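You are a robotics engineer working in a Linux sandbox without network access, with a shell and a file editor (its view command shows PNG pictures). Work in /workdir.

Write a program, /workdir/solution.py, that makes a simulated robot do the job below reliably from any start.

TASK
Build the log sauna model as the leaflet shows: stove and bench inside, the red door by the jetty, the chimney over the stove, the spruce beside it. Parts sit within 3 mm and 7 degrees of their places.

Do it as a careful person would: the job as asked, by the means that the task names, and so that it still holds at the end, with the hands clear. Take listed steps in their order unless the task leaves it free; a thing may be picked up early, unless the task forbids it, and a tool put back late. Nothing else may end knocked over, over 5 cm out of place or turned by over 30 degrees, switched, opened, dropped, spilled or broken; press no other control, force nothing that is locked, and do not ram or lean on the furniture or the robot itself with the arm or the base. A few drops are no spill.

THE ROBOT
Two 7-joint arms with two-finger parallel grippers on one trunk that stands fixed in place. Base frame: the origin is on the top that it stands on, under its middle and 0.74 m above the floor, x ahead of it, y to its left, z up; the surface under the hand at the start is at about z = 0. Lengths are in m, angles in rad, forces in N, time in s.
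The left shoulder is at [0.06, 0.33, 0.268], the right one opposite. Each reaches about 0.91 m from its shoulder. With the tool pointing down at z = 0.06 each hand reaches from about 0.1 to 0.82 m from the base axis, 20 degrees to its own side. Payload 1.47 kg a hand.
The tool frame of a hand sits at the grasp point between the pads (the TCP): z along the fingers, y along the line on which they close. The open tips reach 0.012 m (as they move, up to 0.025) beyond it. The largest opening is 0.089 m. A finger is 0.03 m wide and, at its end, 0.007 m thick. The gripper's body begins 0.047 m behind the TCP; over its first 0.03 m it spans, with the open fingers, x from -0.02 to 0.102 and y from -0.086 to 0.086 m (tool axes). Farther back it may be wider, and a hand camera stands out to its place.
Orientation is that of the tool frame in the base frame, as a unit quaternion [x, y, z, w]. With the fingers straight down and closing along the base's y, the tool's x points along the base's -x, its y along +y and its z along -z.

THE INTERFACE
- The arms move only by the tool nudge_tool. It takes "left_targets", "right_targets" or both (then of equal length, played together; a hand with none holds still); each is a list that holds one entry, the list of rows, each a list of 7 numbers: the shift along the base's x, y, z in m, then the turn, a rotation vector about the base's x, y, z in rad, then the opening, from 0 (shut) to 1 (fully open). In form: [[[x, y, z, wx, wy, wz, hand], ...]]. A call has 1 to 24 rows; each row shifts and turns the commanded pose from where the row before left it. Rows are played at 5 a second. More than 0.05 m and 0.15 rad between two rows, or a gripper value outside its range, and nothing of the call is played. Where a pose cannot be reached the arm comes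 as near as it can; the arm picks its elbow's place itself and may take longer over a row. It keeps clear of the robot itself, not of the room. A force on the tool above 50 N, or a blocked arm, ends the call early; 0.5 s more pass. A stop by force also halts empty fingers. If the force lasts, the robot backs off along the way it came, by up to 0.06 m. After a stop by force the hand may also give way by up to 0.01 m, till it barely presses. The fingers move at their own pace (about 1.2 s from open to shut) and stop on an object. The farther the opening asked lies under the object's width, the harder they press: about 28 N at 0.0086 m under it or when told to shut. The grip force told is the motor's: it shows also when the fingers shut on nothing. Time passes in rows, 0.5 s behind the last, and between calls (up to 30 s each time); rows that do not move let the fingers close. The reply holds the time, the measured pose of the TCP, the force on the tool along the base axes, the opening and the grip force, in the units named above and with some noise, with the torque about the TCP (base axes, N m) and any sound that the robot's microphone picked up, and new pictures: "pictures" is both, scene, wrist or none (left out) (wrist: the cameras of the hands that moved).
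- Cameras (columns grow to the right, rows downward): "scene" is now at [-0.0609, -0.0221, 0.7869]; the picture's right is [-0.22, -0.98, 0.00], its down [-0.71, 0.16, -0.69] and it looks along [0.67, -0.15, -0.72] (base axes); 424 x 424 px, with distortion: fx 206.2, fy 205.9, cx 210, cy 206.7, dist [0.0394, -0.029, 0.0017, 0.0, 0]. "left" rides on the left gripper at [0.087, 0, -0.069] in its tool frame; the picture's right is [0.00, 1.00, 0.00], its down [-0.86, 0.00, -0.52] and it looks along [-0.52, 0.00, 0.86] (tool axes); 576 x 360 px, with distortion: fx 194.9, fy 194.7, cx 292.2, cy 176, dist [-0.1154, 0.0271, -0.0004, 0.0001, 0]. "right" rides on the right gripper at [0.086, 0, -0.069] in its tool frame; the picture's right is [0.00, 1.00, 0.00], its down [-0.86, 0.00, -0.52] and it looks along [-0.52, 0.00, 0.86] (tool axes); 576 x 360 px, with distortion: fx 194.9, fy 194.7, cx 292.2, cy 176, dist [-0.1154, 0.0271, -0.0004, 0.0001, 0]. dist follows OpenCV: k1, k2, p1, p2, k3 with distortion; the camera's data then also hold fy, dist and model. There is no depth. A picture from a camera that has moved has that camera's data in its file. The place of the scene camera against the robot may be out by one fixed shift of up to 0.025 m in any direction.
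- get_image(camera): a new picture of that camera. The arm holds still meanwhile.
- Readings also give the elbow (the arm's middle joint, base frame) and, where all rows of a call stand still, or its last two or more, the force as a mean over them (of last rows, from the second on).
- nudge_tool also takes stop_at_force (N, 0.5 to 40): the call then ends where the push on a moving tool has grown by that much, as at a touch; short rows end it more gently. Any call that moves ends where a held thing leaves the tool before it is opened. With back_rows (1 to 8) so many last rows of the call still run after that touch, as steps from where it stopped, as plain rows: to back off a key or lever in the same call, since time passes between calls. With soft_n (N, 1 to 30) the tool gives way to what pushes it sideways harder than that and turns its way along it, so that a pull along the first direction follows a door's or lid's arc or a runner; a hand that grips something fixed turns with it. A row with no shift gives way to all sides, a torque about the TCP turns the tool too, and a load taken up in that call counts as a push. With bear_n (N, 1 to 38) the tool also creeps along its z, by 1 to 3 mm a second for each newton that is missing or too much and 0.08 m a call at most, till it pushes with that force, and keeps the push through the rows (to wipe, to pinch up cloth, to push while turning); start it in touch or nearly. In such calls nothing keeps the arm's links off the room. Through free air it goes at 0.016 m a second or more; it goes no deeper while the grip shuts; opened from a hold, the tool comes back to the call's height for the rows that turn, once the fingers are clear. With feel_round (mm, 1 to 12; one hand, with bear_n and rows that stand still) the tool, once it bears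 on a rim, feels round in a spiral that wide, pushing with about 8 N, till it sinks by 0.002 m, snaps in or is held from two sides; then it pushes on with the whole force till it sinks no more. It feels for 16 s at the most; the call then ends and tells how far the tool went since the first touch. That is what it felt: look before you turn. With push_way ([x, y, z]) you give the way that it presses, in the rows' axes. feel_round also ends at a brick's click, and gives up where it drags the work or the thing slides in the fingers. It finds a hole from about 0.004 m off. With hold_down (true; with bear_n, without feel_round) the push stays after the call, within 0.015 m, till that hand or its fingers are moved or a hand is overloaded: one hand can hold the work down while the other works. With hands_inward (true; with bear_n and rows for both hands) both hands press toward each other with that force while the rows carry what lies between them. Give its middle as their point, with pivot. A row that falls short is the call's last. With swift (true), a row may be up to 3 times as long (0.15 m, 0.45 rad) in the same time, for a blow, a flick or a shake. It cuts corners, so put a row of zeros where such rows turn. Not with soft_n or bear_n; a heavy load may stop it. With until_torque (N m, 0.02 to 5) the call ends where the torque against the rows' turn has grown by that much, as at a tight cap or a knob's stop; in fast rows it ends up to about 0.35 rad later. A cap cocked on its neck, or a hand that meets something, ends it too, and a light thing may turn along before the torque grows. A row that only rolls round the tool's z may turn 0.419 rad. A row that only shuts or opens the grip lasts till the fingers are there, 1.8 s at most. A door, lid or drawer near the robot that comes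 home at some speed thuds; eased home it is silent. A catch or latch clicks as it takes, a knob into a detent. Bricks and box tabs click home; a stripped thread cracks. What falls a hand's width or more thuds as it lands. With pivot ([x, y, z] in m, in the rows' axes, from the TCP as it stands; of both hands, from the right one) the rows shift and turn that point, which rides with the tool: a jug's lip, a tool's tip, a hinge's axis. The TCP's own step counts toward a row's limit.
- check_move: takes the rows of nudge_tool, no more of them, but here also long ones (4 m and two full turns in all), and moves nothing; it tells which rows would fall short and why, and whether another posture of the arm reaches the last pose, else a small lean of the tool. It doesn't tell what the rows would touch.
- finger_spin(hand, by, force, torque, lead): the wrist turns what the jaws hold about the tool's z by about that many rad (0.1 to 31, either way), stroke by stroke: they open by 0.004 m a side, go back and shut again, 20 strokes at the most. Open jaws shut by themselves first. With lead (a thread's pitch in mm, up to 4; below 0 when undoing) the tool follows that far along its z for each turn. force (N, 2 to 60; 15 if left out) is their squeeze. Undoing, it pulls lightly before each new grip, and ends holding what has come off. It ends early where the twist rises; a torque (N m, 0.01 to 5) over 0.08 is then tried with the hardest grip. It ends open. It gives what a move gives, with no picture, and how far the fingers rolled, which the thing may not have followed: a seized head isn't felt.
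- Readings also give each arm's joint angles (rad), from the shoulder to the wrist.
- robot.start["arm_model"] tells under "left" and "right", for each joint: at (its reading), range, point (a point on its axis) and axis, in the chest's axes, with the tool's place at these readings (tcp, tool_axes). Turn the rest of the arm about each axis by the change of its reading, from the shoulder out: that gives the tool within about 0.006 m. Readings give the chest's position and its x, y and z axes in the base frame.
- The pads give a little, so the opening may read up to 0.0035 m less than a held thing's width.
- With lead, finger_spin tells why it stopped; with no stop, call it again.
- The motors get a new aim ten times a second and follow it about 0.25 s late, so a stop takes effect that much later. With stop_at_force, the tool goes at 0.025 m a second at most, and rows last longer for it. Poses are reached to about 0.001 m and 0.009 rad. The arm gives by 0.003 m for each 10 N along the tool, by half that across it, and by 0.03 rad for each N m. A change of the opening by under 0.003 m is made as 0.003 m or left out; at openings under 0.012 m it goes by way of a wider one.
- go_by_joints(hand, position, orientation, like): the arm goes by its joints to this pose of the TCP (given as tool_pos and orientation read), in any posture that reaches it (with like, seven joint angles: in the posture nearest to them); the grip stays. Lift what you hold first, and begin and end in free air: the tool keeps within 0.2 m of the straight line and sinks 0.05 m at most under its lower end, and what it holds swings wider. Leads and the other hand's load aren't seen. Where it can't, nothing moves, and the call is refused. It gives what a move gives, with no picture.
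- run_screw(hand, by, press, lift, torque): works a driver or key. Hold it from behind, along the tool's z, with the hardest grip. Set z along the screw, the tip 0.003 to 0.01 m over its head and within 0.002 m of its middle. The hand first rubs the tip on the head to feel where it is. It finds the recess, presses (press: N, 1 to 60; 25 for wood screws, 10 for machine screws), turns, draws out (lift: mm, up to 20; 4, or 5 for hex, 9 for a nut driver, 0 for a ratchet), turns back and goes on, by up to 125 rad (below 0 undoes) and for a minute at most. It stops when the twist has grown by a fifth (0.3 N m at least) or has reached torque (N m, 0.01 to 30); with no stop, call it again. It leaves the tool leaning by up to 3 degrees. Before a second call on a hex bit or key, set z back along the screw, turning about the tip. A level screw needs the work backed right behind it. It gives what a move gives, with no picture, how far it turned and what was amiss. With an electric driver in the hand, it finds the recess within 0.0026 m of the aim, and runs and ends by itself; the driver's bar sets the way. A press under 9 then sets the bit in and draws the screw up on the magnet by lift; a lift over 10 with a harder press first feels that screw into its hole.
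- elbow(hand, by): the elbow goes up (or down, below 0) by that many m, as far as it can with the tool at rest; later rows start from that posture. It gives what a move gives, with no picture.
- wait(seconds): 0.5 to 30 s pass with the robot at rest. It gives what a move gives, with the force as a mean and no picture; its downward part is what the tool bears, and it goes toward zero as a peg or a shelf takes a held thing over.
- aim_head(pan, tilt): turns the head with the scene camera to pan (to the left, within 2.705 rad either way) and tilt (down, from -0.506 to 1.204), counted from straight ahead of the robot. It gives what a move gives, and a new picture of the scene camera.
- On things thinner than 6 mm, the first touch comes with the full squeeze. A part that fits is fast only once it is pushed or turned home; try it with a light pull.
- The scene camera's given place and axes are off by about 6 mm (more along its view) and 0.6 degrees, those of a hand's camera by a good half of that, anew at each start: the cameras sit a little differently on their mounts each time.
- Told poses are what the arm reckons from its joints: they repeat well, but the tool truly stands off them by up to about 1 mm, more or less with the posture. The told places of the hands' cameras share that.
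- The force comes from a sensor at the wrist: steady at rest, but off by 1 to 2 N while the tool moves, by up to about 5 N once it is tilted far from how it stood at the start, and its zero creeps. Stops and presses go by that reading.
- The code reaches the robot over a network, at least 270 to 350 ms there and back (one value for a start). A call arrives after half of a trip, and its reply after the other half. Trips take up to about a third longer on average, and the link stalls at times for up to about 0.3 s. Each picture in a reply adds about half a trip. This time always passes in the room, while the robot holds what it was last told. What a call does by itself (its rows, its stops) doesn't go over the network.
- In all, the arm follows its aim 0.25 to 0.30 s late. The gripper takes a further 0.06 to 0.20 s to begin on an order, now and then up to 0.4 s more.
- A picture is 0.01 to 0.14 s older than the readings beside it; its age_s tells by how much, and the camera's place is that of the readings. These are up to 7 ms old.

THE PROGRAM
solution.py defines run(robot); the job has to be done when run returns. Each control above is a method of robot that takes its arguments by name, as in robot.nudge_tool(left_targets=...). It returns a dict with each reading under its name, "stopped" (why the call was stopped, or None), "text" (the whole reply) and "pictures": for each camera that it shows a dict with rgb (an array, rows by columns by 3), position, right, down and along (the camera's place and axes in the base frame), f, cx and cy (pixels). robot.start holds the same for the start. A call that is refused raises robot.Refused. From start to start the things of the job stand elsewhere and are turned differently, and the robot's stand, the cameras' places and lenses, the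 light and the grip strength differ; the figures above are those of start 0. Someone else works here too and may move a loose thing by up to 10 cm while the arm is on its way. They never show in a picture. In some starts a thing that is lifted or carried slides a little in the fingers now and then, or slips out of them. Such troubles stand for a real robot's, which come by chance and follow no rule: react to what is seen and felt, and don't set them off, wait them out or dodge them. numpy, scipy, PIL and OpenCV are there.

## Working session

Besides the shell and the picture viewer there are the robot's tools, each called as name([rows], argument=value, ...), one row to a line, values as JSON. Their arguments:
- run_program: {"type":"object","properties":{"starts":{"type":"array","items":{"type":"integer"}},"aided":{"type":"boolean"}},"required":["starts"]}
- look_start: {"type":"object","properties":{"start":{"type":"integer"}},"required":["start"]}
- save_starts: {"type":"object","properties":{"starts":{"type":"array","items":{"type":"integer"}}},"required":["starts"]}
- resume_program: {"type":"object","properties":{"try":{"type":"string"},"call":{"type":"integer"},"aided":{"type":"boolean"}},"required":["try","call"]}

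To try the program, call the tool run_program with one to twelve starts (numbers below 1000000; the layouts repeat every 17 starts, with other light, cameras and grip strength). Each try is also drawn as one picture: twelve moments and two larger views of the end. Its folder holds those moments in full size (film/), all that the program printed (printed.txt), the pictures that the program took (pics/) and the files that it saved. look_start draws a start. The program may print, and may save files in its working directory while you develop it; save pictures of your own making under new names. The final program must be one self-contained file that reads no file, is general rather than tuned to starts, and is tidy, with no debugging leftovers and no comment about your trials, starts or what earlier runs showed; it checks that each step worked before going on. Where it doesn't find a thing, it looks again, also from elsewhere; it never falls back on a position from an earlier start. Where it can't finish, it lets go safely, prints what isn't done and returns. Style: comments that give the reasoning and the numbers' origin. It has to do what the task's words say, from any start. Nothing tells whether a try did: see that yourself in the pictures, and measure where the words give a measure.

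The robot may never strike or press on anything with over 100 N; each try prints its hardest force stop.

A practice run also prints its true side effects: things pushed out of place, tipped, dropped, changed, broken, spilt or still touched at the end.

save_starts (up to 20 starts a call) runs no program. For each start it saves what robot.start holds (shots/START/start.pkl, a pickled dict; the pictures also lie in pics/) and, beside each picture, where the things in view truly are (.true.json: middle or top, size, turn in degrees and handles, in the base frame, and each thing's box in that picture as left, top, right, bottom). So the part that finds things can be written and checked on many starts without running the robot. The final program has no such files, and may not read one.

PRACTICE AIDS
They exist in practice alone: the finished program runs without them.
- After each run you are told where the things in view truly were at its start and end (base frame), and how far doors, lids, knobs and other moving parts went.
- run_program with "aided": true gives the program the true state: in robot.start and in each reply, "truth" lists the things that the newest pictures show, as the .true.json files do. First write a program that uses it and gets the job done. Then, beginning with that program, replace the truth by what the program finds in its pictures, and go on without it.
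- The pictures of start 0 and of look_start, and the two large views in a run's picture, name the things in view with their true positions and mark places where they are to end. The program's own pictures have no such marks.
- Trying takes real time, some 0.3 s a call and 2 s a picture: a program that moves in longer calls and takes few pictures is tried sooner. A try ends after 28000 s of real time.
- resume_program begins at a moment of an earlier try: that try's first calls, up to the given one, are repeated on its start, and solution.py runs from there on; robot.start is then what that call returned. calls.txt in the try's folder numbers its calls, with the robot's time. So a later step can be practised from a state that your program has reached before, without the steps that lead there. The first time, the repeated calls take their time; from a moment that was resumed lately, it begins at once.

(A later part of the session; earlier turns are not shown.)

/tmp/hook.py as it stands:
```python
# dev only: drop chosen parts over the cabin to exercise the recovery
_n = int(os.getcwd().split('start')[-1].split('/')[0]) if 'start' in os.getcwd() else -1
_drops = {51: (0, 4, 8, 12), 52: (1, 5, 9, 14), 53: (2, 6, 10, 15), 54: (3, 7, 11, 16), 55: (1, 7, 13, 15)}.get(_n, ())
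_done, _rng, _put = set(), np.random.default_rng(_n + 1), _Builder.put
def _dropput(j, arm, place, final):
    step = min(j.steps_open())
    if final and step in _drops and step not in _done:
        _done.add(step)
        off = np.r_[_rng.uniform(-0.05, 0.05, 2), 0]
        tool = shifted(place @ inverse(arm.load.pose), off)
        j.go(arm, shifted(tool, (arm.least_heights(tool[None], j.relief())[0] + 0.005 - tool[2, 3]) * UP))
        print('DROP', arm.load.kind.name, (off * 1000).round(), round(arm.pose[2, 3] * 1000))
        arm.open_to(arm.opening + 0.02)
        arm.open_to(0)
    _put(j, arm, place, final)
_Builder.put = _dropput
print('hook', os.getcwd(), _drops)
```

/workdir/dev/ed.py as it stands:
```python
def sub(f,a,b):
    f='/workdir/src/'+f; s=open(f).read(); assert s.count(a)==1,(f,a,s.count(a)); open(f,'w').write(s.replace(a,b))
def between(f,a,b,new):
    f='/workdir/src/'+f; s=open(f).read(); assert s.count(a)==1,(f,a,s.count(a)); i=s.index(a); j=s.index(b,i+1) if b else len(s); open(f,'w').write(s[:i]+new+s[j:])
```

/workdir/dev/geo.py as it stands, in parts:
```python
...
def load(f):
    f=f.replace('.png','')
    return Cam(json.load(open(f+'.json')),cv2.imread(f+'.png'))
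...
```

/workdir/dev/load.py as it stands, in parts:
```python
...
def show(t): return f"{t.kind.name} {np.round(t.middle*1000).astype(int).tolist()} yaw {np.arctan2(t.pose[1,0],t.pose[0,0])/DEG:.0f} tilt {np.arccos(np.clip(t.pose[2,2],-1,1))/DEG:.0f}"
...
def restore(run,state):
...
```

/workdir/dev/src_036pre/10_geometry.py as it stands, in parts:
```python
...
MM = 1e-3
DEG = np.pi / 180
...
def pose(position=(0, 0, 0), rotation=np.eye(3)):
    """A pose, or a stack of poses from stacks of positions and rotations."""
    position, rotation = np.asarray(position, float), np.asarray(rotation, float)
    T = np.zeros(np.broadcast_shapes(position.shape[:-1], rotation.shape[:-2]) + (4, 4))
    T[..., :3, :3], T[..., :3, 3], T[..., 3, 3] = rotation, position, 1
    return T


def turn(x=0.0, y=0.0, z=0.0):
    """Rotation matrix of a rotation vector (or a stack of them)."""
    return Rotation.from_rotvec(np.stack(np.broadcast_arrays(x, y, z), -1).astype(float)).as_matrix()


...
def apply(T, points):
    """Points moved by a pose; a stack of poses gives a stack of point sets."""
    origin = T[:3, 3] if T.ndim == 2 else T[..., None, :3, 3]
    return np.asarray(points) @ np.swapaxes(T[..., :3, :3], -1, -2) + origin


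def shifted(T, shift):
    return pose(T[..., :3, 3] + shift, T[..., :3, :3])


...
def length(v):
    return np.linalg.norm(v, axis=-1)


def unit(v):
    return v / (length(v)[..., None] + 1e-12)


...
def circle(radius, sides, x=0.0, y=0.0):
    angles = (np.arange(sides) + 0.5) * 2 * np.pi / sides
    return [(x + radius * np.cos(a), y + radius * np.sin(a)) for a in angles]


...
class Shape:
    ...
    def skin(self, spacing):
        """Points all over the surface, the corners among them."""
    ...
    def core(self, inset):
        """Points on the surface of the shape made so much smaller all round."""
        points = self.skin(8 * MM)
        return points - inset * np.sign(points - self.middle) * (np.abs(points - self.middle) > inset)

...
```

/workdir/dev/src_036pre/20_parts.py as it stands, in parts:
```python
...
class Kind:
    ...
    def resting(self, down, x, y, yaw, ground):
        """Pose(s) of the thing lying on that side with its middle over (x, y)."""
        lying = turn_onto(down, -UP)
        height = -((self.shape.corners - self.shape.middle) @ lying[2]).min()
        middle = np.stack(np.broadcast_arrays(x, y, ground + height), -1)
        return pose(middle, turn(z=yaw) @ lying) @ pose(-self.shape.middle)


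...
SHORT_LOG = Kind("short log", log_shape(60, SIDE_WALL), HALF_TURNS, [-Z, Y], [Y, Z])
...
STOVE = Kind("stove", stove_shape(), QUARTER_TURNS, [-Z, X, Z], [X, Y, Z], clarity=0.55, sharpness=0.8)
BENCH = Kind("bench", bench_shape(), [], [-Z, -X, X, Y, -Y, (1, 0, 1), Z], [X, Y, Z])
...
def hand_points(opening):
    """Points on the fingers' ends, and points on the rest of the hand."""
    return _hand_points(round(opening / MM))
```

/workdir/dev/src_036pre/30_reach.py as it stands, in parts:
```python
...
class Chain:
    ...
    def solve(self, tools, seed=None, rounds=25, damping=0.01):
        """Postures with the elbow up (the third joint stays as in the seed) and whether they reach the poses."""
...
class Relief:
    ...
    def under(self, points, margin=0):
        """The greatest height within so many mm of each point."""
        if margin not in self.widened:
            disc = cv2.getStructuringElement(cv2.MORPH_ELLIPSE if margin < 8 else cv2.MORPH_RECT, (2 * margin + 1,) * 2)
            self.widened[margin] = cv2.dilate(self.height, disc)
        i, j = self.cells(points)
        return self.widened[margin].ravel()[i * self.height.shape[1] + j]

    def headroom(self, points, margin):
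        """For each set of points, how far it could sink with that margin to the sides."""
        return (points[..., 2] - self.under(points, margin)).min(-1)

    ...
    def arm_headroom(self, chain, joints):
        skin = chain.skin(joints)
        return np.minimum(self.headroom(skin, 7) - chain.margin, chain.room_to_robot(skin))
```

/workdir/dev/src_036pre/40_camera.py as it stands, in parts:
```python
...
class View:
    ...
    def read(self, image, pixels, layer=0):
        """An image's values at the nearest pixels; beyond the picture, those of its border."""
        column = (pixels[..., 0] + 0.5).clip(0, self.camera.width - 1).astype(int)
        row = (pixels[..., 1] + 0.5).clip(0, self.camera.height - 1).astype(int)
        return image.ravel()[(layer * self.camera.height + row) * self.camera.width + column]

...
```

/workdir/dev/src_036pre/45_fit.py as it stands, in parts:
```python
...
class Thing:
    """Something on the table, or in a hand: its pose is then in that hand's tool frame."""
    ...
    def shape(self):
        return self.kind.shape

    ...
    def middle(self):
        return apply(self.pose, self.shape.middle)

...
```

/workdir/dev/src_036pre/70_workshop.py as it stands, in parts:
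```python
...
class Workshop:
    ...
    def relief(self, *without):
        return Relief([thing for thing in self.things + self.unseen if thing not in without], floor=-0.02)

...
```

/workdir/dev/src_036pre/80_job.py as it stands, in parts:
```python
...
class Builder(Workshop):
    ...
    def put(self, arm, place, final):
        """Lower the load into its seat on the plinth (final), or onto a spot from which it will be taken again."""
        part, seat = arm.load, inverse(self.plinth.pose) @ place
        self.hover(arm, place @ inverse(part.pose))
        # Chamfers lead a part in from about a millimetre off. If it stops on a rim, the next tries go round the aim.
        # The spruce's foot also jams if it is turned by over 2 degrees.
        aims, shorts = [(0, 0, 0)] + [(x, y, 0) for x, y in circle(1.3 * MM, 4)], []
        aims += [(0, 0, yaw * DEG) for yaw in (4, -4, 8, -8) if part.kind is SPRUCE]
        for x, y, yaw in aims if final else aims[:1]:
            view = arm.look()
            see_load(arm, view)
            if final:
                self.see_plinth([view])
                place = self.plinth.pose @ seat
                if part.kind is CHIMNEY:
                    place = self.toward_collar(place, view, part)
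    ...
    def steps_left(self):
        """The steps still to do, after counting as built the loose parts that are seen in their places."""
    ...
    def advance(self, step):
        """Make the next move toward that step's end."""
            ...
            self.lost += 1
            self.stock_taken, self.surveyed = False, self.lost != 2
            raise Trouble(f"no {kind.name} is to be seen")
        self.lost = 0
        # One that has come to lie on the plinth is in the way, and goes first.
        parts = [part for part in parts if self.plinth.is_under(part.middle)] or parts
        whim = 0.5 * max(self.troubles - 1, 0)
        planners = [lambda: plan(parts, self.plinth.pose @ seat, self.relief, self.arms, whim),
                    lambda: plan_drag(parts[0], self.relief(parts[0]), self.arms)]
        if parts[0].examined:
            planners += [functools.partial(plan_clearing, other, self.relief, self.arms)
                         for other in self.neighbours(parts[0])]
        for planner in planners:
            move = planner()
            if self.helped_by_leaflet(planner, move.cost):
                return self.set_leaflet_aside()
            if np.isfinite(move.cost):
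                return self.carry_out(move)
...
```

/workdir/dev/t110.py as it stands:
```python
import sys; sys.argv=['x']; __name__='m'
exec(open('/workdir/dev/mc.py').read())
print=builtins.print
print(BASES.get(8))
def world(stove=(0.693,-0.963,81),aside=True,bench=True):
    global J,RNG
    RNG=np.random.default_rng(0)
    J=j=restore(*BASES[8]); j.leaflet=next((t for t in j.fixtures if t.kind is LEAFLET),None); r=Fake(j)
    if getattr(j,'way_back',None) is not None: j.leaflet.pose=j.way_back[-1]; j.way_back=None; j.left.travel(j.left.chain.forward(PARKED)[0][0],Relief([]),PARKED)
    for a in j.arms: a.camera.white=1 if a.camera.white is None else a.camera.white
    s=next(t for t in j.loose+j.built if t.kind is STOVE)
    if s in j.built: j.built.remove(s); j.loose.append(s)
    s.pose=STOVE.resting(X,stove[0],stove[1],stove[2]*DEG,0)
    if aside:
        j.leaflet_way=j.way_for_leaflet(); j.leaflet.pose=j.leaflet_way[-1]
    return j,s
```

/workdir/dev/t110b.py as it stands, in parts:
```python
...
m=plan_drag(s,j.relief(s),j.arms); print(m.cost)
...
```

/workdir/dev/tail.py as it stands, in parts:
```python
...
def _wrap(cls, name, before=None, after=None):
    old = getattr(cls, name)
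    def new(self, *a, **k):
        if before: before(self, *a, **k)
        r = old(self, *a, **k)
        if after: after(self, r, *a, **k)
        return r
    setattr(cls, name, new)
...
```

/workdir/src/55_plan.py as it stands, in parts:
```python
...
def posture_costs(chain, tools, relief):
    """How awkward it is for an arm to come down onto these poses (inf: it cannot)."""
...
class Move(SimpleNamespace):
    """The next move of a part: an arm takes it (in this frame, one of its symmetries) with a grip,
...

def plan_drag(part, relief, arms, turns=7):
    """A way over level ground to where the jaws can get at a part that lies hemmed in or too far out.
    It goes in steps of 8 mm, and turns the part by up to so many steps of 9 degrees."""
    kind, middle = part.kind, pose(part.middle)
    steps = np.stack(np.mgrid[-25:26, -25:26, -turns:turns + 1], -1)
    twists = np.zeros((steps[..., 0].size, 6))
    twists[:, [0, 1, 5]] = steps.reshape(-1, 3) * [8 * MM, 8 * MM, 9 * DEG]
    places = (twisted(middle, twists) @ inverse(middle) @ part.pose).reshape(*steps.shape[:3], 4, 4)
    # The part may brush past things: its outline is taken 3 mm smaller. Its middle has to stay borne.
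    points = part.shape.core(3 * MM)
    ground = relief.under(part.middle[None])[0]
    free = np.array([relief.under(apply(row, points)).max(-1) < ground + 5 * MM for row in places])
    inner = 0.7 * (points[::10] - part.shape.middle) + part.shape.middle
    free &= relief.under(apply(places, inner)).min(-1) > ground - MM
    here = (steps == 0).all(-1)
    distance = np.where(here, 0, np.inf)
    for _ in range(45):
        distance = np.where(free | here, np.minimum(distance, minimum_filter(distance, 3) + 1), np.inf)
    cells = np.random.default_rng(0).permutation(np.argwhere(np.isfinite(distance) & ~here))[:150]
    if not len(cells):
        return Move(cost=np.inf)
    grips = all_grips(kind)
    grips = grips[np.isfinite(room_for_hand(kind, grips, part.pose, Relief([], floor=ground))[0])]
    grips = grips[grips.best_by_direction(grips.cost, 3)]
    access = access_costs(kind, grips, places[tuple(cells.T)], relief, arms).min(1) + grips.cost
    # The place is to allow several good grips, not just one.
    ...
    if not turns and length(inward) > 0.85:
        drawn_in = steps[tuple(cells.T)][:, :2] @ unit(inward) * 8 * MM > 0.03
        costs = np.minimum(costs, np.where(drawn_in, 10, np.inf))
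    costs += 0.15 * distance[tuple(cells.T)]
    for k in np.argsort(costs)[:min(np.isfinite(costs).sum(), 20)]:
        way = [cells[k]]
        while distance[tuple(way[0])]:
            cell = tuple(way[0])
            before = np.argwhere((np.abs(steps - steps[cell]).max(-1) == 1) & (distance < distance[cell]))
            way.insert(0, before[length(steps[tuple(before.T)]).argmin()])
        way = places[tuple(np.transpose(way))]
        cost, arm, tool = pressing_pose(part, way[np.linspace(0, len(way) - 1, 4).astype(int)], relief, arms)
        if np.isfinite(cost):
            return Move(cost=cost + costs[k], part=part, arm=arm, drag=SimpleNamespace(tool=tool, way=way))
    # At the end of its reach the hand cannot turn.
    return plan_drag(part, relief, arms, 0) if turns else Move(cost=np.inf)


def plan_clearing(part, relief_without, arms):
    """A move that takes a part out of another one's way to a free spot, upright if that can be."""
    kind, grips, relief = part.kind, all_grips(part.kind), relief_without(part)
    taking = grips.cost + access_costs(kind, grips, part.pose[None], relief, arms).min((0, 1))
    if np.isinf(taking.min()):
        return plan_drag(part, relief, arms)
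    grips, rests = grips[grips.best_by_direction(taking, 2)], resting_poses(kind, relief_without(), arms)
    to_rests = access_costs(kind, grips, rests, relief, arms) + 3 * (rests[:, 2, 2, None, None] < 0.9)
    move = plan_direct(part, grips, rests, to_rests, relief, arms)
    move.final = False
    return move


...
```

```bash
cd /workdir && cat > dev/t110g.py <<'E'
exec(open('/workdir/dev/t110.py').read())
j,s=world()
j.loose=[t for t in j.loose if t.kind is not BENCH]
ch=j.right.chain; rel=j.relief(s)
_pp=pressing_pose
c,arm,tool=_pp(s,s.pose[None],rel,[j.right]); T=s.pose@tool; print(c,T,ch.solve(T[None]))
def pressing_pose(part,places,relief,arms):
    r=_pp(part,places,relief,arms); Ts=places@tool; q,ok=ch.solve(Ts)
    pads, rest = (apply(Ts, points) for points in hand_points(0))
    print(((places[:,:2,3]-places[0,:2,3])*1000).round().tolist(), ok*1, (relief.arm_headroom(ch,q)*1000).round(), (relief.headroom(rest,6)*1000).round(),(relief.headroom(pads,3)*1000).round(), posture_costs(ch,Ts,relief), r[0]); return r
plan_drag(s,rel,j.arms,0)
E
time OMP_NUM_THREADS=1 python dev/t110g.py | head -24
```

```text
('024_start42', 81)
7.214828461773212 [[ 0.328 -0.82   0.469  0.682]
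 [-0.47  -0.572 -0.672 -0.945]
 [ 0.819  0.    -0.574  0.049]
 [ 0.     0.     0.     1.   ]] (array([[-0.643,  1.508, -0.402,  0.618,  0.061,  0.119,  0.431]]), array([ True]))
[[0.0, 0.0], [0.0, 40.0], [0.0, 80.0], [8.0, 128.0]] [1 1 0 1] [14. 44. 14. 62.] [37. 37. 37. 35.] [22. 14. 14. 22.] [4.815 3.431   inf 3.064] inf
[[0.0, 0.0], [0.0, 40.0], [0.0, 80.0], [8.0, 120.0]] [1 1 0 0] [14. 44. 14. 31.] [37. 37. 37. 36.] [22. 14. 14. 22.] [4.815 3.431   inf   inf] inf
[[0.0, 0.0], [-8.0, 0.0], [-24.0, 0.0], [-40.0, 8.0]] [1 1 1 0] [14. 34. 44. 52.] [37. 37. 21. 15.] [22. 22. 22. 22.] [4.815 3.478 3.421   inf] inf
[[0.0, 0.0], [-8.0, 0.0], [-24.0, 0.0], [-40.0, 16.0]] [1 1 1 0] [14. 34. 44. 56.] [37. 37. 21.  8.] [22. 22. 22. 22.] [4.815 3.478 3.421   inf] inf
[[0.0, 0.0], [-16.0, 0.0], [-32.0, 0.0], [-56.0, -8.0]] [1 1 1 1] [14. 37. 50. 35.] [ 37.  28.  16. -15.] [22. 22. 22. 22.] [4.815 3.396 3.457 3.412] inf
[[0.0, 0.0], [-16.0, 0.0], [-32.0, 0.0], [-56.0, 16.0]] [1 1 1 1] [14. 37. 50. 56.] [37. 28. 16.  4.] [22. 22. 22. 22.] [4.815 3.396 3.457   inf] inf
[[0.0, 0.0], [0.0, 16.0], [0.0, 40.0], [0.0, 64.0]] [1 1 1 0] [14. 34. 44.  3.] [37. 37. 37. 37.] [22. 22. 14. 14.] [4.815 3.359 3.431   inf] inf
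[[0.0, 0.0], [0.0, 16.0], [0.0, 40.0], [8.0, 64.0]] [1 1 1 0] [14. 34. 44.  5.] [37. 37. 37. 37.] [22. 22. 14. 22.] [4.815 3.359 3.431   inf] inf
[[0.0, 0.0], [-16.0, 0.0], [-40.0, 0.0], [-64.0, 0.0]] [1 1 1 0] [14. 37. 51. 64.] [ 37.  28.  15. -15.] [22. 22. 22. 22.] [4.815 3.396 3.47    inf] inf
[[0.0, 0.0], [0.0, 16.0], [0.0, 40.0], [16.0, 64.0]] [1 1 1 0] [14. 34. 44. 28.] [37. 37. 37. 37.] [22. 22. 14. 22.] [4.815 3.359 3.431   inf] inf
[[0.0, 0.0], [0.0, 24.0], [0.0, 48.0], [24.0, 72.0]] [1 1 0 0] [14. 32. 31. 20.] [37. 37. 37. 37.] [22. 19. 14. 22.] [4.815 3.381   inf   inf] inf
[[0.0, 0.0], [-24.0, 0.0], [-48.0, 0.0], [-72.0, 8.0]] [1 1 0 1] [14. 44. 51. 63.] [37. 21. 14.  4.] [22. 22. 22. 22.] [4.815 3.421   inf   inf] inf
[[0.0, 0.0], [0.0, 24.0], [0.0, 48.0], [16.0, 72.0]] [1 1 0 0] [14. 32. 31. 12.] [37. 37. 37. 37.] [22. 19. 14. 22.] [4.815 3.381   inf   inf] inf
[[0.0, 0.0], [-24.0, 0.0], [-48.0, 0.0], [-72.0, 0.0]] [1 1 0 0] [14. 44. 51. 62.] [ 37.  21.  14. -15.] [22. 22. 22. 22.] [4.815 3.421   inf   inf] inf
[[0.0, 0.0], [-24.0, 0.0], [-48.0, 0.0], [-72.0, -16.0]] [1 1 0 1] [14. 44. 51. 28.] [ 37.  21.  14. -15.] [22. 22. 22. 22.] [4.815 3.421   inf 3.344] inf
[[0.0, 0.0], [-24.0, 0.0], [-48.0, 0.0], [-80.0, -32.0]] [1 1 0 1] [14. 44. 51. 42.] [ 37.  21.  14. -15.] [22. 22. 22. 22.] [4.815 3.421   inf 3.248] inf
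[[0.0, 0.0], [-24.0, 0.0], [-48.0, 0.0], [-80.0, -16.0]] [1 1 0 1] [14. 44. 51. 25.] [ 37.  21.  14. -15.] [22. 22. 22. 22.] [4.815 3.421   inf 3.328] inf
[[0.0, 0.0], [-24.0, 0.0], [-48.0, 0.0], [-80.0, 8.0]] [1 1 0 1] [14. 44. 51. 60.] [37. 21. 14. -2.] [22. 22. 22. 22.] [4.815 3.421   inf   inf] inf
[[0.0, 0.0], [0.0, 24.0], [0.0, 48.0], [16.0, 80.0]] [1 1 0 0] [14. 32. 31.  8.] [37. 37. 37. 37.] [22. 19. 14. 22.] [4.815 3.381   inf   inf] inf
real	0m15.454s
user	0m13.104s
sys	0m2.128s
```

```bash
cd /workdir && cat > /tmp/e.py <<'E'
exec(open('/workdir/dev/ed.py').read())
old=open('/workdir/dev/src_036pre/55_plan.py').read()
drag=old[old.index('def plan_drag'):old.index('def plan_clearing')]
between('55_plan.py','def plan_drag','def plan_clearing',drag+'''def plan_drawing_in(part, relief, arms):
    """A short, straight drag for a part in the last 50 mm of the reach, where the hand cannot turn."""
    inward = min(((arm.chain.shoulder - part.middle) * [1, 1, 0] for arm in arms), key=length)
    ground = relief.under(part.middle[None])[0]
    for distance, angle in itertools.product((0.045, 0.03), (0, 25, -25, 50, -50)) if length(inward) > 0.85 else ():
        way = shifted(part.pose, np.outer(np.linspace(0, distance, 4), turn(z=angle * DEG) @ unit(inward)))
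        if relief.under(apply(way, part.shape.core(3 * MM))).max() < ground + 5 * MM:
            cost, arm, tool = pressing_pose(part, way, relief, arms)
            if np.isfinite(cost):
                return Move(cost=cost, part=part, arm=arm, drag=SimpleNamespace(tool=tool, way=way))
    return Move(cost=np.inf)


''')
sub('80_job.py','''                    lambda: plan_drag(parts[0], self.relief(parts[0]), self.arms)]
''','''                    lambda: plan_drag(parts[0], self.relief(parts[0]), self.arms),
                    lambda: plan_drawing_in(parts[0], self.relief(parts[0]), self.arms)]
''')
E
python /tmp/e.py; cat > dev/t110h.py <<'E'
exec(open('/workdir/dev/t110.py').read())
def trial(x,y,yaw,down=X):
    j,s=world((x,y,yaw),aside=False); s.pose=STOVE.resting(down,x,y,yaw*DEG,0); j.stock_taken=j.surveyed=True
    log=[]
    for n in range(10):
        if 0 not in j.steps_left(): break
        j.troubles=0; before=s.middle.copy()
        try: j.advance(0); log.append(str(s.middle[:2].round(3)))
        except Trouble as t: log.append(str(t)[:25])
    print((round(x,3),round(y,3),round(yaw)), 'OK' if 0 not in j.steps_left() else 'FAIL', log, j.right.robot.notes[:2],flush=True)
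trial(0.693,-0.963,81)
rng=np.random.default_rng(1)
for r in (0.875,0.885,0.895):
    for k in range(3):
        a=(-45+rng.uniform(-2,0))*DEG; trial(0.06+r*np.cos(a),-0.33+r*np.sin(a),rng.uniform(0,360),X if k<2 else -Z)
E
time OMP_NUM_THREADS=1 python dev/t110h.py
```

```text
('024_start42', 81)
   short -0.0 [-0. -0. -0. -0.  0.  0.] [0 0 0]
   let go 0.95 [0. 0. 0. 0. 0. 0.]
(0.693, -0.963, 81) OK ['[ 0.693 -0.963]', '[ 0.648 -0.967]', '[ 0.607 -0.95 ]', '[ 0.423 -1.022]', '[ 0.548 -0.465]'] []
   short 0.0 [ 0.  0.  0.  0.  0. -0.] [0 0 0]
   let go 0.95 [0. 0. 0. 0. 0. 0.]
   short 0.0 [ 0.  0.  0. -0.  0.  0.] [0 0 0]
   let go 0.95 [0. 0. 0. 0. 0. 0.]
(np.float64(0.668), np.float64(-0.959), 342) OK ['[ 0.668 -0.959]', '[ 0.626 -0.943]', '[ 0.426 -1.007]', '[ 0.428 -0.032]', '[ 0.548 -0.465]'] []
   short -0.0 [ 0. -0. -0.  0.  0.  0.] [0 0 0]
   let go 0.95 [0. 0. 0. 0. 0. 0.]
   short 0.0 [ 0. -0.  0. -0.  0.  0.] [0 0 0]
   let go 0.95 [0. 0. 0. 0. 0. 0.]
(np.float64(0.66), np.float64(-0.967), 342) OK ['[ 0.66  -0.967]', '[ 0.708 -0.823]', '[ 0.428 -0.032]', '[ 0.548 -0.465]'] []
   short 0.0 [ 0.  0.  0.  0. -0.  0.] [0 0 0]
   let go 0.95 [0. 0. 0. 0. 0. 0.]
(np.float64(0.664), np.float64(-0.963), 152) OK ['[ 0.664 -0.963]', '[ 0.548 -0.465]'] []
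   offered 0.95 [0. 0. 0. 0. 0. 0.]
   short -0.0 [ 0. -0. -0.  0.  0. -0.] [0 0 0]
   let go 0.95 [0. 0. 0. 0. 0. 0.]
   short 0.0 [ 0.  0.  0.  0.  0. -0.] [0 0 0]
   let go 0.95 [0. 0. 0. 0. 0. 0.]
(np.float64(0.682), np.float64(-0.96), 147) OK ['[ 0.682 -0.96 ]', '[ 0.64  -0.944]', '[ 0.64  -0.944]', '[0.452 0.012]', '[ 0.548 -0.465]'] []
   short 0.0 [ 0.  0.  0. -0. -0.  0.] [0 0 0]
   let go 0.95 [0. 0. 0. 0. 0. 0.]
   short 0.0 [-0. -0.  0. -0.  0. -0.] [0 0 0]
   let go 0.95 [0. 0. 0. 0. 0. 0.]
(np.float64(0.676), np.float64(-0.966), 10) OK ['[ 0.676 -0.966]', '[ 0.708 -0.83 ]', '[ 0.428 -0.032]', '[ 0.548 -0.465]'] []
   short -0.0 [ 0.  0. -0. -0.  0. -0.] [0 0 0]
   let go 0.95 [0. 0. 0. 0. 0. 0.]
(np.float64(0.68), np.float64(-0.961), 194) OK ['[ 0.68  -0.961]', '[ 0.712 -0.833]', '[ 0.548 -0.465]'] []
   short -0.0 [ 0.  0. -0. -0. -0.  0.] [0 0 0]
   let go 0.95 [0. 0. 0. 0. 0. 0.]
   short 0.0 [-0.  0.  0.  0. -0.  0.] [0 0 0]
   let go 0.95 [0. 0. 0. 0. 0. 0.]
(np.float64(0.678), np.float64(-0.977), 284) OK ['[ 0.678 -0.977]', '[ 0.718 -0.809]', '[ 0.428 -0.032]', '[ 0.548 -0.465]'] []
   short 0.0 [ 0. -0.  0. -0. -0.  0.] [0 0 0]
   let go 0.95 [0. 0. 0. 0. 0. 0.]
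(np.float64(0.677), np.float64(-0.978), 163) OK ['[ 0.677 -0.978]', '[ 0.657 -0.956]', '[ 0.705 -0.836]', '[ 0.548 -0.465]'] []
   short 0.0 [-0.  0.  0.  0. -0. -0.] [0 0 0]
   let go 0.95 [0. 0. 0. 0. 0. 0.]
(np.float64(0.673), np.float64(-0.982), 145) FAIL ['[ 0.673 -0.982]', 'the hands cannot get at t', 'the hands cannot get at t', 'the hands cannot get at t', 'the hands cannot get at t', 'the hands cannot get at t', 'the hands cannot get at t', 'the hands cannot get at t', 'the hands cannot get at t', 'the hands cannot get at t'] []
real	5m45.905s
user	5m22.324s
sys	0m20.910s
```

```bash
cd /workdir && cat dev/tail.py; ls dev/hook.py dev/resume.txt 2>&1; cat mk.sh
```

```text
# ---- dev tail ----
import pickle, time, traceback, sys
np.set_printoptions(precision=3, suppress=True, linewidth=170)
def show(t): return f"{t.kind.name} {np.round(t.middle*1000).astype(int).tolist()} yaw {np.arctan2(t.pose[1,0],t.pose[0,0])/DEG:.0f} tilt {np.arccos(np.clip(t.pose[2,2],-1,1))/DEG:.0f} s{t.support:.2f}"
DEV = SimpleNamespace(calls=0, t0=time.time(), job=None, looks=0, reply=None, out=open('log.txt', 'w', buffering=1))
_print = print
def print(*a):
    _print(f"[{DEV.calls} {time.time()-DEV.t0:.0f}s]", *a, file=DEV.out)
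    if not str(a[0]).startswith(' '): _print(*a)
    if str(a[0]).startswith('Trying') and not isinstance(sys.exc_info()[1], Trouble): _print('BUG', traceback.format_exc()[-600:]); _print('BUG', traceback.format_exc(), file=DEV.out)
def _wrap(cls, name, before=None, after=None):
    old = getattr(cls, name)
    def new(self, *a, **k):
        if before: before(self, *a, **k)
        r = old(self, *a, **k)
        if after: after(self, r, *a, **k)
        return r
    setattr(cls, name, new)
def _state(j):
    f = lambda t: dict(vars(t), kind=t.kind.name, corners=t.shape.corners if t.kind.name in ('table', 'obstacle') else None)
    return dict(plinth=j.plinth and f(j.plinth), **{n: [f(t) for t in getattr(j, n)] for n in ('fixtures', 'loose', 'built', 'unseen')},
                flags={k: v for k, v in vars(j).items() if isinstance(v, (int, bool, np.ndarray))},
                arms=[dict({k: v for k, v in vars(a).items() if k not in ('robot', 'chain', 'camera', 'load')}, load=a.load and f(a.load), correction=a.camera.correction, white=a.camera.white) for a in j.arms])
class _Over(BaseException): pass
_read = Arm.read
def _readw(arm, r):
    _read(arm, r)
    if DEV.job and r is not arm.robot.start:
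        DEV.calls += 1; DEV.reply = r
        print(f"      . {arm.side[0]} {sys._getframe(2).f_code.co_name}/{sys._getframe(3).f_code.co_name} t{r['clock']:.0f}", (arm.told[:3, 3] * 1000).round(1), f"o{arm.opening*1000:.1f}", arm.force, (r['stopped'] or '')[:110].replace('the force on the tool changed by as much as was asked; the commanded pose now lies on the ', 'TOUCH'), [l for l in r['text'].splitlines() if 'sound' in l or 'heard' in l] or '')
        if time.time() - DEV.t0 > LIMIT: raise _Over
Arm.read = _readw
def _looked(arm, view):
    r = DEV.reply; DEV.looks += 1
    pickle.dump(dict(call=DEV.calls, side=arm.side, pic=r['pictures'][arm.side], opening=arm.opening, truth=r.get('truth'), state=_state(DEV.job), by=sys._getframe(2).f_code.co_name), open(f'look{DEV.calls:04d}.pkl', 'wb'))
_wrap(Arm, 'look', after=_looked)
def _checkpoint(j, step):
    pickle.dump(_state(j), open(f'state{DEV.calls:04d}.pkl', 'wb')); print(' == step', step, KIT[step].name, j.troubles)
_wrap(Builder, 'advance', before=_checkpoint)
_wrap(Builder, 'survey', after=lambda j, r: [print('    ', show(t), round(t.redness or 0, 2)) for t in j.things])
_wrap(Builder, 'note', after=lambda j, r, part, views: j.surveyed and print('   note', sys._getframe(2).f_code.co_name, show(part)))
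_wrap(Builder, 'examine', before=lambda j, part, *a: print('   examine', show(part)))
_wrap(Builder, 'find_near', before=lambda j, kind, point, *a: print('   find_near', kind.name, (point * 1000).round()))
_wrap(Builder, 'sweep', before=lambda j: print('   sweep; missing', len(j.missing()), [k.name for k in j.missing()][:3]))
_wrap(Builder, 'calibrate', before=lambda j, a: setattr(DEV, 'cal', a.calibrated), after=lambda j, r, a: DEV.cal or print('   calibrated', a.side, twist_between(np.eye(4), a.camera.correction) * 1000, show(j.plinth)))
def _conf(j, part, views): DEV.before = part.pose
_wrap(Builder, 'confirm', before=_conf, after=lambda j, r, part, views: print('   confirm', r, show(part), (twist_between(DEV.before, part.pose) * 1000).round(1), round(part.redness or 0, 2)))
_sl = lambda T: round(np.arccos(np.clip(-T[2, 2], -1, 1)) / DEG)
_wrap(Builder, 'take', before=lambda j, m: print('   take', m.arm.side, show(m.part), f'cost {m.cost:.1f} final {m.final} handover {bool(m.handover)} slant', [_sl(m.part.pose @ m.frame @ m.grip.tool), _sl(m.place @ (m.handover or m).grip.tool)], 'grip', (m.grip.tool[:3, 3] * 1000).round(), 'w', round(m.grip.width * 1000)))
_wrap(Builder, 'drag', before=lambda j, m: print('   drag', m.arm.side, show(m.part), _sl(m.part.pose @ m.drag.tool), 'to', show(Thing(m.part.kind, m.drag.way[-1]))))
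_wrap(Builder, 'unload', before=lambda j, a, *r: print('   unload', a.side, a.load.kind.name, a.empty, a.load.astray))
_wrap(Builder, 'find_leaflet', after=lambda j, r: print('   leaflet', show(j.leaflet)))
_wrap(Builder, 'slide_leaflet', before=lambda j, w: print('   slide_leaflet to', show(Thing(LEAFLET, w[-1]))))
_wrap(Arm, 'way_to', after=lambda a, r, *x: print('      way', a.side[0], a.joints.round(2), r[1][-1].round(2)))
def _restore(j, d):
    kinds = {k.name: k for k in globals().values() if isinstance(k, Kind)}
    def f(x):
        k = kinds.get(x['kind']) or Kind(x['kind'], Shape([Solid(x['corners'] / MM, 'white')]), [], [-Z])
        t = Thing(k, x['pose']); vars(t).update({a: b for a, b in x.items() if a not in ('kind', 'corners')}); return t
    j.plinth = d['plinth'] and f(d['plinth']); vars(j).update(d['flags'])
    for n in ('fixtures', 'loose', 'built', 'unseen'): setattr(j, n, [f(x) for x in d[n]])
    j.leaflet = next((t for t in j.fixtures if t.kind is LEAFLET), None)
    for a, x in zip(j.arms, d['arms']):
        vars(a).update({k: v for k, v in x.items() if k not in ('load', 'correction', 'white')})
        a.load = x['load'] and f(x['load']); a.camera.correction, a.camera.white = x['correction'], x['white']
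LIMIT, _run, _Builder = 4800, run, Builder
def run(robot):
    import os, resource
    start = robot.start
    def made(robot):
        if start['clock'] > 0:
            d, n = open('/workdir/dev/resume.txt').read().split(); DEV.calls = int(n)
            robot.start = pickle.load(open(f'/workdir/runs/{d}/start.pkl', 'rb'))
        pickle.dump(robot.start, open('start.pkl', 'wb')); j = _Builder(robot)
        if start['clock'] > 0: _restore(j, pickle.load(open(f'/workdir/runs/{d}/state{int(n):04d}.pkl', 'rb')))
        DEV.job = j
        return j
    globals()['Builder'] = made
    try:
        if os.path.exists('/workdir/dev/hook.py'): exec(open('/workdir/dev/hook.py').read(), globals())
        _run(robot)
    except (Exception, _Over):
        print(traceback.format_exc()[-700:])
    pickle.dump(_state(DEV.job), open('final.pkl', 'wb'))
    print('end: built', len(DEV.job.built), f'{time.time()-DEV.t0:.0f}s cpu {time.process_time():.0f}s rss {resource.getrusage(0).ru_maxrss // 1000}')
ls: cannot access 'dev/hook.py': No such file or directory
dev/resume.txt
#!/bin/bash
# mk.sh [extra files]: concatenate the sources (and dev tails) into solution.py; without a tail the DEBUG lines are dropped
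cd /workdir
if [ $# -gt 0 ]; then cat src/*.py "$@" > solution.py; else cat src/*.py | grep -v '# DEBUG' | sed -e :a -e '/^\n*$/{$d;N;ba' -e '}' > solution.py; fi
python3 -m py_compile solution.py && wc -l solution.py
```

```bash
cd /workdir && cat > dev/hook.py <<'E'
LIMIT = 1800
def _stop(j, step):
    if step > 0 or j.troubles > 4: raise _Over
_wrap(_Builder, 'advance', before=_stop)
E
./mk.sh dev/tail.py
```

```text
2724 solution.py
```

run_program(starts=[110], aided=true)

```text
start 110: the program ran to its end; ended at 503 s after 204 calls; force stops 0; side effects: none; picture: runs/037_start110/film.png
truly, at the start (base frame, m): sauna plinth middle [0.558, -0.445, 0.015], turned -166.0 degrees; model sauna bench middle [0.645, -0.841, 0.025], turned -25.0 degrees; door log middle [0.67, -0.215, 0.019], turned 90.0 degrees; long log middle [0.626, -0.215, 0.019], turned 90.0 degrees; short log middle [0.695, -0.741, 0.016], turned -63.0 degrees; short log middle [0.607, -0.676, 0.019], turned 90.0 degrees; door log middle [0.582, -0.215, 0.019], turned 90.0 degrees; long log middle [0.538, -0.215, 0.019], turned 90.0 degrees; short log middle [0.561, -0.676, 0.019], turned 90.0 degrees; short log middle [0.515, -0.676, 0.019], turned 90.0 degrees; door log middle [0.494, -0.215, 0.019], turned 90.0 degrees; long log middle [0.45, -0.215, 0.019], turned 90.0 degrees; model gable middle [0.469, -0.676, 0.03], turned 90.0 degrees; model gable middle [0.41, -0.649, 0.03], turned -112.0 degrees; model roof middle [0.477, -0.901, 0.035], turned 11.0 degrees; model chimney middle [0.389, -0.236, 0.03], turned -120.0 degrees
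truly, at the end (base frame, m): sauna plinth middle [0.558, -0.445, 0.015], turned -166.0 degrees; model stove middle [0.55, -0.466, 0.031], turned -166.0 degrees; model sauna bench middle [0.645, -0.841, 0.025], turned -25.0 degrees; door log middle [0.67, -0.215, 0.019], turned 90.0 degrees; long log middle [0.626, -0.215, 0.019], turned 90.0 degrees; short log middle [0.695, -0.741, 0.016], turned -63.0 degrees; short log middle [0.607, -0.676, 0.019], turned 90.0 degrees; door log middle [0.582, -0.215, 0.019], turned 90.0 degrees; long log middle [0.538, -0.215, 0.019], turned 90.0 degrees; short log middle [0.561, -0.676, 0.019], turned 90.0 degrees; short log middle [0.515, -0.676, 0.019], turned 90.0 degrees; door log middle [0.494, -0.215, 0.019], turned 90.0 degrees; long log middle [0.45, -0.215, 0.019], turned 90.0 degrees; model gable middle [0.469, -0.676, 0.03], turned 90.0 degrees; model gable middle [0.41, -0.649, 0.03], turned -112.0 degrees; model roof middle [0.382, -0.88, 0.035], turned -33.0 degrees
Trying again, since the stove does not go down into its place.
Traceback (most recent call last):
  File "solution.py", line 2720, in run
    _run(robot)
    ~~~~^^^^^^^
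  File "solution.py", line 2635, in run
    undone = builder.build()
  File "solution.py", line 2604, in build
    self.advance(step)
    ~~~~~~~~~~~~^^^^^^
  File "solution.py", line 2653, in new
    if before: before(self, *a, **k)
               ~~~~~~^^^^^^^^^^^^^^^
  File "<string>", line 3, in _stop
<run_path>._Over

end: built 1 553s cpu 131s rss 577
```

```bash
cd /workdir && rm dev/hook.py && ./mk.sh && grep -v "      \. \|      way" runs/037_start110/log.txt | grep -v "^\[[0-9]* [0-9]*s\]      [a-z]" | cut -c1-190 | head -70
```

```text
2624 solution.py
[0 0s]  == step 0 stove 0
[7 19s]    sweep; missing 17 ['stove', 'bench', 'long log']
[15 39s]    calibrated right [ 1.992 -4.281 -1.101 -3.469 -4.582 -4.891] plinth [557, -447, 15] yaw -166 tilt 0 s0.00
[33 128s]    examine roof [477, -902, 35] yaw 11 tilt 4 s0.35
[40 159s]    confirm True roof [476, -903, 34] yaw 11 tilt 4 s0.59 [-0.5 -0.3 -0.6  2.2  3.9 -3.6] 0
[40 163s]    note examine roof [476, -903, 34] yaw 11 tilt 4 s0.59
[40 163s]    examine spruce [404, -176, 41] yaw -3 tilt 0 s0.44
[47 181s]    confirm True spruce [404, -176, 41] yaw -3 tilt 0 s0.45 [-0.6  0.1 -0.   0.5  3.1  1.5] 0
[47 186s]    note examine spruce [404, -176, 41] yaw -1 tilt 0 s0.46
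[47 186s]    examine stove [609, -949, 11] yaw 8 tilt 90 s0.39
[56 207s]    confirm True stove [609, -949, 10] yaw 94 tilt 90 s0.53 [-0.1 -0.3 -0.3  0.9  0.4  4.2] 0
[56 211s]    note examine stove [609, -949, 10] yaw 126 tilt 90 s0.53
[61 237s]    leaflet leaflet [258, -538, 130] yaw -1 tilt 0 s0.48
[61 237s]    slide_leaflet to leaflet [212, -718, 130] yaw -10 tilt 0 s0.00
[78 282s]    leaflet leaflet [206, -715, 130] yaw -11 tilt 0 s0.48
[78 282s]  == step 0 stove 0
[78 285s]    drag right stove [609, -949, 10] yaw 126 tilt 90 s0.53 30 to stove [409, -1013, 10] yaw 162 tilt 90 s0.00
[81 293s]    confirm True stove [609, -950, 11] yaw 122 tilt 90 s0.59 [-0.4 -0.3  0.4  1.   0.5 23.7] 0
[89 326s]    examine stove [409, -1013, 13] yaw -24 tilt 90 s0.59
[102 350s]    confirm True stove [411, -1011, 10] yaw -16 tilt 90 s0.50 [   4.3    3.5   -3.     1.8    0.8 -141.6] 0
[102 354s]    note examine stove [411, -1011, 10] yaw 99 tilt 90 s0.50
[102 354s]  == step 0 stove 0
[102 356s]    take right stove [411, -1011, 10] yaw 99 tilt 90 s0.50 cost 16.4 final False handover False slant [15, 15] grip [-23.  -0.  17.] w 22
[106 365s]    confirm True stove [412, -1011, 11] yaw 105 tilt 90 s0.48 [ 0.1 -0.   0.5 -0.2  0.1 -4.8] 0
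[113 375s]    load 0.66 [-0.1  0.   0.   0.  -4.   0.9] 22.0
[118 389s]    load 0.66 [-0.2  0.   0.1 -0.  -2.5  0.7] 22.0
[122 397s]    short -1.1 [ 0.3  0.5 -1.1  3.2 -2.5 -3. ] [-0.7  0.1  0.7]
[126 402s]    let go 0.82 [ 0.2 -0.1 -0.   3.3 -0.1  3.6]
[126 402s]  == step 0 stove 0
[126 403s]    take right stove [449, 16, 10] yaw 68 tilt 90 s0.82 cost 5.5 final True handover False slant [45, 45] grip [-23.  -0.  40.] w 22
[130 413s]    confirm True stove [448, 17, 11] yaw 70 tilt 90 s0.62 [-0.1  0.5  1.1  0.   0.3 -4.9] 0
[137 423s]    load 0.87 [-0.1 -0.1  0.4  0.3  2.6 -1.2] 22.0
[143 435s]    load 0.89 [-1.4 -0.1  1.8 -0.8 -0.2  1.1] 22.0
[143 435s]    plinth 0.92 [-0.3 -0.4  0.  -0.  -0.1 -1.4]
[147 442s]    short 8.0 [-0.4  0.2  8.  -0.2  0.2  2.9] [-1.5  0.5  0.1]
[148 444s]    pushed 7.2 [-0.8 -0.4  7.2 -1.3  2.7  1.2] [-0.6  0.3  0. ]
[150 448s]    load 0.87 [-0.1 -0.  -0.2  0.1  2.1 -0.1] 22.0
[150 448s]    plinth 0.94 [-0.  -0.2  0.  -0.  -0.1 -0.3]
[154 456s]    short 8.1 [ 0.5 -0.3  8.1 -4.9 -4.6 -1.9] [-0.5  0.   0.6]
[155 458s]    pushed 7.9 [ 0.6 -0.   7.9 -7.4  4.1  5.2] [-0.6  0.4 -0.1]
[157 462s]    load 0.85 [ 0.   0.  -0.1 -0.2  1.4  1.3] 22.0
[157 462s]    plinth 0.89 [ 0.   0.2  0.  -0.  -0.   1.5]
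[161 470s]    short 6.7 [-0.3 -0.1  6.7 -2.   0.  -1.2] [-1.2  0.2  0.5]
[162 472s]    pushed 6.5 [-0.2 -0.3  6.5 -2.8  6.3 -1.2] [-0.9  0.2  0.3]
[164 476s]    load 0.89 [ 0.   0.  -0.   1.8  1.9 -1.5] 22.0
[164 476s]    plinth 0.93 [ 0.3  0.2  0.  -0.  -0.1 -0.9]
[168 485s]    short 6.8 [-0.4  0.   6.8 -2.4 -2.4 -4.8] [-1.6  0.8  0.1]
[169 487s]    pushed 6.5 [-0.1  0.1  6.5 -2.7 10.3  3.1] [-1.8  0.9 -0.6]
[171 491s]    load 0.82 [-0.  -0.  -0.  -0.3  1.9  1. ] 22.0
[171 491s]    plinth 0.94 [-0.1 -0.3  0.  -0.  -0.   0.2]
[175 498s]    short 8.1 [ 0.4 -0.1  8.1  0.9 -0.7  0.6] [-0.9  0.3  0.4]
[176 500s]    pushed 8.1 [ 0.7  0.   8.1 -0.4  3.6 -1.2] [-1.   0.1  0.6]
[177 502s] Trying again, since the stove does not go down into its place.
[177 502s]  == step 0 stove 1
[177 502s]    unload right stove False False
[181 510s]    load 0.9 [ 0.   0.  -0.1  0.3  1.7  0.4] 22.0
[181 510s]    plinth 0.94 [-0.2  0.2  0.  -0.  -0.1 -0.6]
[185 518s]    short 7.5 [-0.5 -0.1  7.5 -2.4  0.2  2.3] [-0.9  0.4  0. ]
[186 520s]    pushed 6.6 [-0.9 -0.4  6.6 -1.3  6.7  1.4] [-2.4  0.6 -0.4]
[188 524s]    load 0.85 [ 0.  -0.  -0.1 -0.6  1.6  0.9] 22.0
[188 524s]    plinth 0.93 [ 0.2 -0.1  0.  -0.  -0.1  0.4]
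[192 531s]    short 8.0 [ 0.4  0.6  8.  -2.   2.4  7.9] [-1.   0.6  0.9]
[193 533s]    pushed 7.9 [ 0.5  0.6  7.9 -2.5  4.2 -2.9] [-0.8  0.6  0.6]
[195 537s]    load 0.9 [ 0.   0.1 -0.   0.7  1.8  0.4] 22.0
[195 537s]    plinth 0.94 [ 0.   0.2  0.  -0.  -0.  -0.7]
[199 545s]    short 6.5 [-0.7 -0.5  6.5  3.5 -0.3  3.8] [-0.8  0.1  0.2]
[200 547s]    pushed -0.5 [-0.6 -0.6 -0.5 -2.5  5.3  1.6] [-5.3 -1.1  2.7]
[204 553s]    let go 0.8 [ 1.2 -0.2  0.5 -3.4 -5.7  4. ]
[204 553s] Traceback (most recent call last):
  File "solution.py", line 2720, in run
```

```bash
cd /workdir && cat > dev/t110i.py <<'E'
exec(open('/workdir/dev/load.py').read())
j=restore('037_start110',78); s=next(t for t in j.loose if t.kind is STOVE); rel=j.relief(s)
t=time.time(); m=plan_drag(s,rel,j.arms); print(m.cost,time.time()-t,len(m.drag.way), show(Thing(STOVE,m.drag.way[-1])))
T=m.drag.way@m.drag.tool; pads,rest=(apply(T,p) for p in hand_points(0))
print((rel.headroom(pads,0)*1000).round()); print((rel.headroom(rest,0)*1000).round()); print((rel.under(apply(m.drag.way,s.shape.skin(4*MM))).max(1)*1000).round())
E
OMP_NUM_THREADS=1 python dev/t110i.py; grep "^\[8[2-9] " runs/037_start110/log.txt | cut -c1-170
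```

```text
7.5771731699320375 2.6565699577331543 26 stove [409, -1013, 10] yaw 162 tilt 90
[21. 21. 21. 21. 21. 21. 21. 21. 21. 21. 21. 21. 21. 21. 21. 21. 21. 21. 21. 21. 21. 21. 21. 21. 21. 21.]
[27. 27. 27. 31. 27. 27. 41. 43. 42. 27. 27. 27. 27. 27. 27. 27. 27. 28. 27. 27. 27. 46. 45. 49. 48. 57.]
[-0. -0. -0. -0. 11.  7.  7.  3.  4.  5.  6.  8.  3.  4.  5.  6.  7. -0.  4.  5.  6.  7.  7. -0.  5. -0.]
[82 294s]       . r play/open_to t253 [ 611.1 -947.8   94.4] o0.0 [-0.6  0.2  0.5]  
[83 296s]       . r play/slide t255 [ 610.7 -948.4   81. ] o0.0 [-0.9  0.3  0.6]  
[84 297s]       . r play/slide t256 [ 610.6 -948.1   62.6] o0.0 [-0.8  0.2  0.5]  
[85 300s]       . r play/slide t259 [ 611.6 -948.    50.9] o0.0 [-0.5  0.6  1.7] stopped in row 8 (right hand): the force on the tool changed by as much as was asked; the
[86 309s]       . r play/slide t265 [ 536.  -979.8   51. ] o0.0 [0.7 0.4 4.2]  
[87 319s]       . r play/slide t270 [ 445.8 -996.6   50.9] o0.0 [0.  0.5 3.9]  
[88 324s]       . r play/slide t274 [  411.1 -1010.6    51. ] o0.0 [0.9 1.1 5.9]  
[89 326s]       . r play/slide t276 [  409.3 -1011.1    93.1] o0.0 [-0.6  0.1  0.5]  
[89 326s]    examine stove [409, -1013, 13] yaw -24 tilt 90 s0.59
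```

```bash
cd /workdir && cat > dev/t110j.py <<'E'
exec(open('/workdir/dev/load.py').read())
for run,n,kind in (('037_start110',78,STOVE),('020_start46',83,STOVE),('020_start46',384,SHORT_LOG),('021_start38',85,STOVE),('025_start44',81,STOVE),('027_start55',84,STOVE),('028_start61',81,STOVE),('028_start60',116,STOVE)):
    j=restore(run,n); s=min((t for t in j.loose if t.kind is kind),key=lambda t:-t.middle[0]); rel=j.relief(s)
    t=time.time(); m=plan_drag(s,rel,j.arms)
    if not m.drag: print(run,'none'); continue
    print(run,show(s)[:36],f'{m.cost:.1f} {time.time()-t:.0f}s',len(m.drag.way), show(Thing(kind,m.drag.way[-1]))[:40], ''.join('x' if h>rel.under(s.middle[None])[0]+5*MM else '.' for h in rel.under(apply(m.drag.way,s.shape.skin(4*MM)),2).max(1)))
E
OMP_NUM_THREADS=1 python dev/t110j.py
cat > /tmp/e.py <<'E'
exec(open('/workdir/dev/ed.py').read())
sub('55_plan.py','''    here = (steps == 0).all(-1)
''','''    # But brushing may carry another part along, so a step with under 3 mm to spare counts threefold.
    tolls = np.array([np.where(relief.under(apply(row, points), 6).max(-1) < ground + 5 * MM, 1, 3) for row in places])
    here = (steps == 0).all(-1)
''')
sub('55_plan.py','minimum_filter(distance, 3) + 1)','minimum_filter(distance, 3) + tolls)')
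sub('55_plan.py','''            before = np.argwhere((np.abs(steps - steps[cell]).max(-1) == 1) & (distance < distance[cell]))
''','''            adjacent = np.abs(steps - steps[cell]).max(-1) == 1
            before = np.argwhere(adjacent & (distance <= distance[cell] - tolls[cell]))
''')
sub('80_job.py','''        # Chamfers lead a part in from about a millimetre off. If it stops on a rim, the next tries go round the aim.
        # The spruce's foot also jams if it is turned by over 2 degrees.
        aims, shorts = [(0, 0, 0)] + [(x, y, 0) for x, y in circle(1.3 * MM, 4)], []
''','''        # Chamfers lead a part in from about a millimetre off. If it stops on a rim, the next tries go round the aim,
        # to the four sides and to the four corners in turn. The spruce's foot also jams if turned by over 2 degrees.
        ring = circle(1.7 * MM, 8)[1::2] if self.troubles % 2 else circle(1.3 * MM, 4)
        aims, shorts = [(0, 0, 0)] + [(x, y, 0) for x, y in ring], []
''')
E
python /tmp/e.py; echo; OMP_NUM_THREADS=1 python dev/t110j.py; grep -n "^def circle" -A5 src/*.py
```

```text
037_start110 stove [609, -949, 10] yaw 126 tilt 9 7.6 3s 26 stove [409, -1013, 10] yaw 162 tilt 90 ...xxxx.xxxx.xxxx.xxxxx.x.
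020_start46 stove [713, -897, 11] yaw -174 tilt  5.7 2s 5 stove [681, -873, 11] yaw 150 tilt 90 .....
020_start46 short log [709, -727, 7] yaw 76 tilt 3.5 4s 7 short log [677, -679, 7] yaw 103 tilt 90 .......
021_start38 stove [665, -946, 11] yaw 113 tilt 9 6.1 2s 12 stove [577, -954, 11] yaw 122 tilt 90 ............
025_start44 stove [703, -904, 10] yaw -159 tilt  7.6 2s 17 stove [727, -776, 10] yaw -168 tilt 90 xxxxxxxxxxxxxx...
027_start55 stove [669, -947, 11] yaw 144 tilt 9 6.6 2s 9 stove [605, -955, 11] yaw 162 tilt 90 .........
028_start61 stove [703, -903, 10] yaw -143 tilt  7.9 2s 16 stove [719, -783, 10] yaw 163 tilt 90 ...........xxx..
028_start60 stove [673, -143, 32] yaw -163 tilt  1.8 6s 3 stove [681, -127, 32] yaw 179 tilt 90 ...

037_start110 stove [609, -949, 10] yaw 126 tilt 9 7.6 3s 26 stove [409, -1013, 10] yaw 162 tilt 90 ..........................
020_start46 stove [713, -897, 11] yaw -174 tilt  5.7 2s 5 stove [681, -873, 11] yaw 150 tilt 90 .....
020_start46 short log [709, -727, 7] yaw 76 tilt 3.5 4s 7 short log [677, -679, 7] yaw 103 tilt 90 .......
021_start38 stove [665, -946, 11] yaw 113 tilt 9 6.1 2s 12 stove [577, -954, 11] yaw 122 tilt 90 ............
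025_start44 stove [703, -904, 10] yaw -159 tilt  7.6 2s 17 stove [727, -776, 10] yaw -168 tilt 90 x................
027_start55 stove [669, -947, 11] yaw 144 tilt 9 6.6 2s 9 stove [605, -955, 11] yaw 162 tilt 90 .........
028_start61 stove [703, -903, 10] yaw -143 tilt  8.0 2s 16 stove [719, -783, 10] yaw 163 tilt 90 ................
028_start60 stove [673, -143, 32] yaw -163 tilt  1.8 7s 3 stove [681, -127, 32] yaw 179 tilt 90 ...
src/10_geometry.py:122:def circle(radius, sides, x=0.0, y=0.0):
src/10_geometry.py-123-    angles = (np.arange(sides) + 0.5) * 2 * np.pi / sides
src/10_geometry.py-124-    return [(x + radius * np.cos(a), y + radius * np.sin(a)) for a in angles]
src/10_geometry.py-125-
src/10_geometry.py-126-
src/10_geometry.py-127-def cone(r0, r1, z0, z1, colour, sides=16, x=0.0, y=0.0):
```

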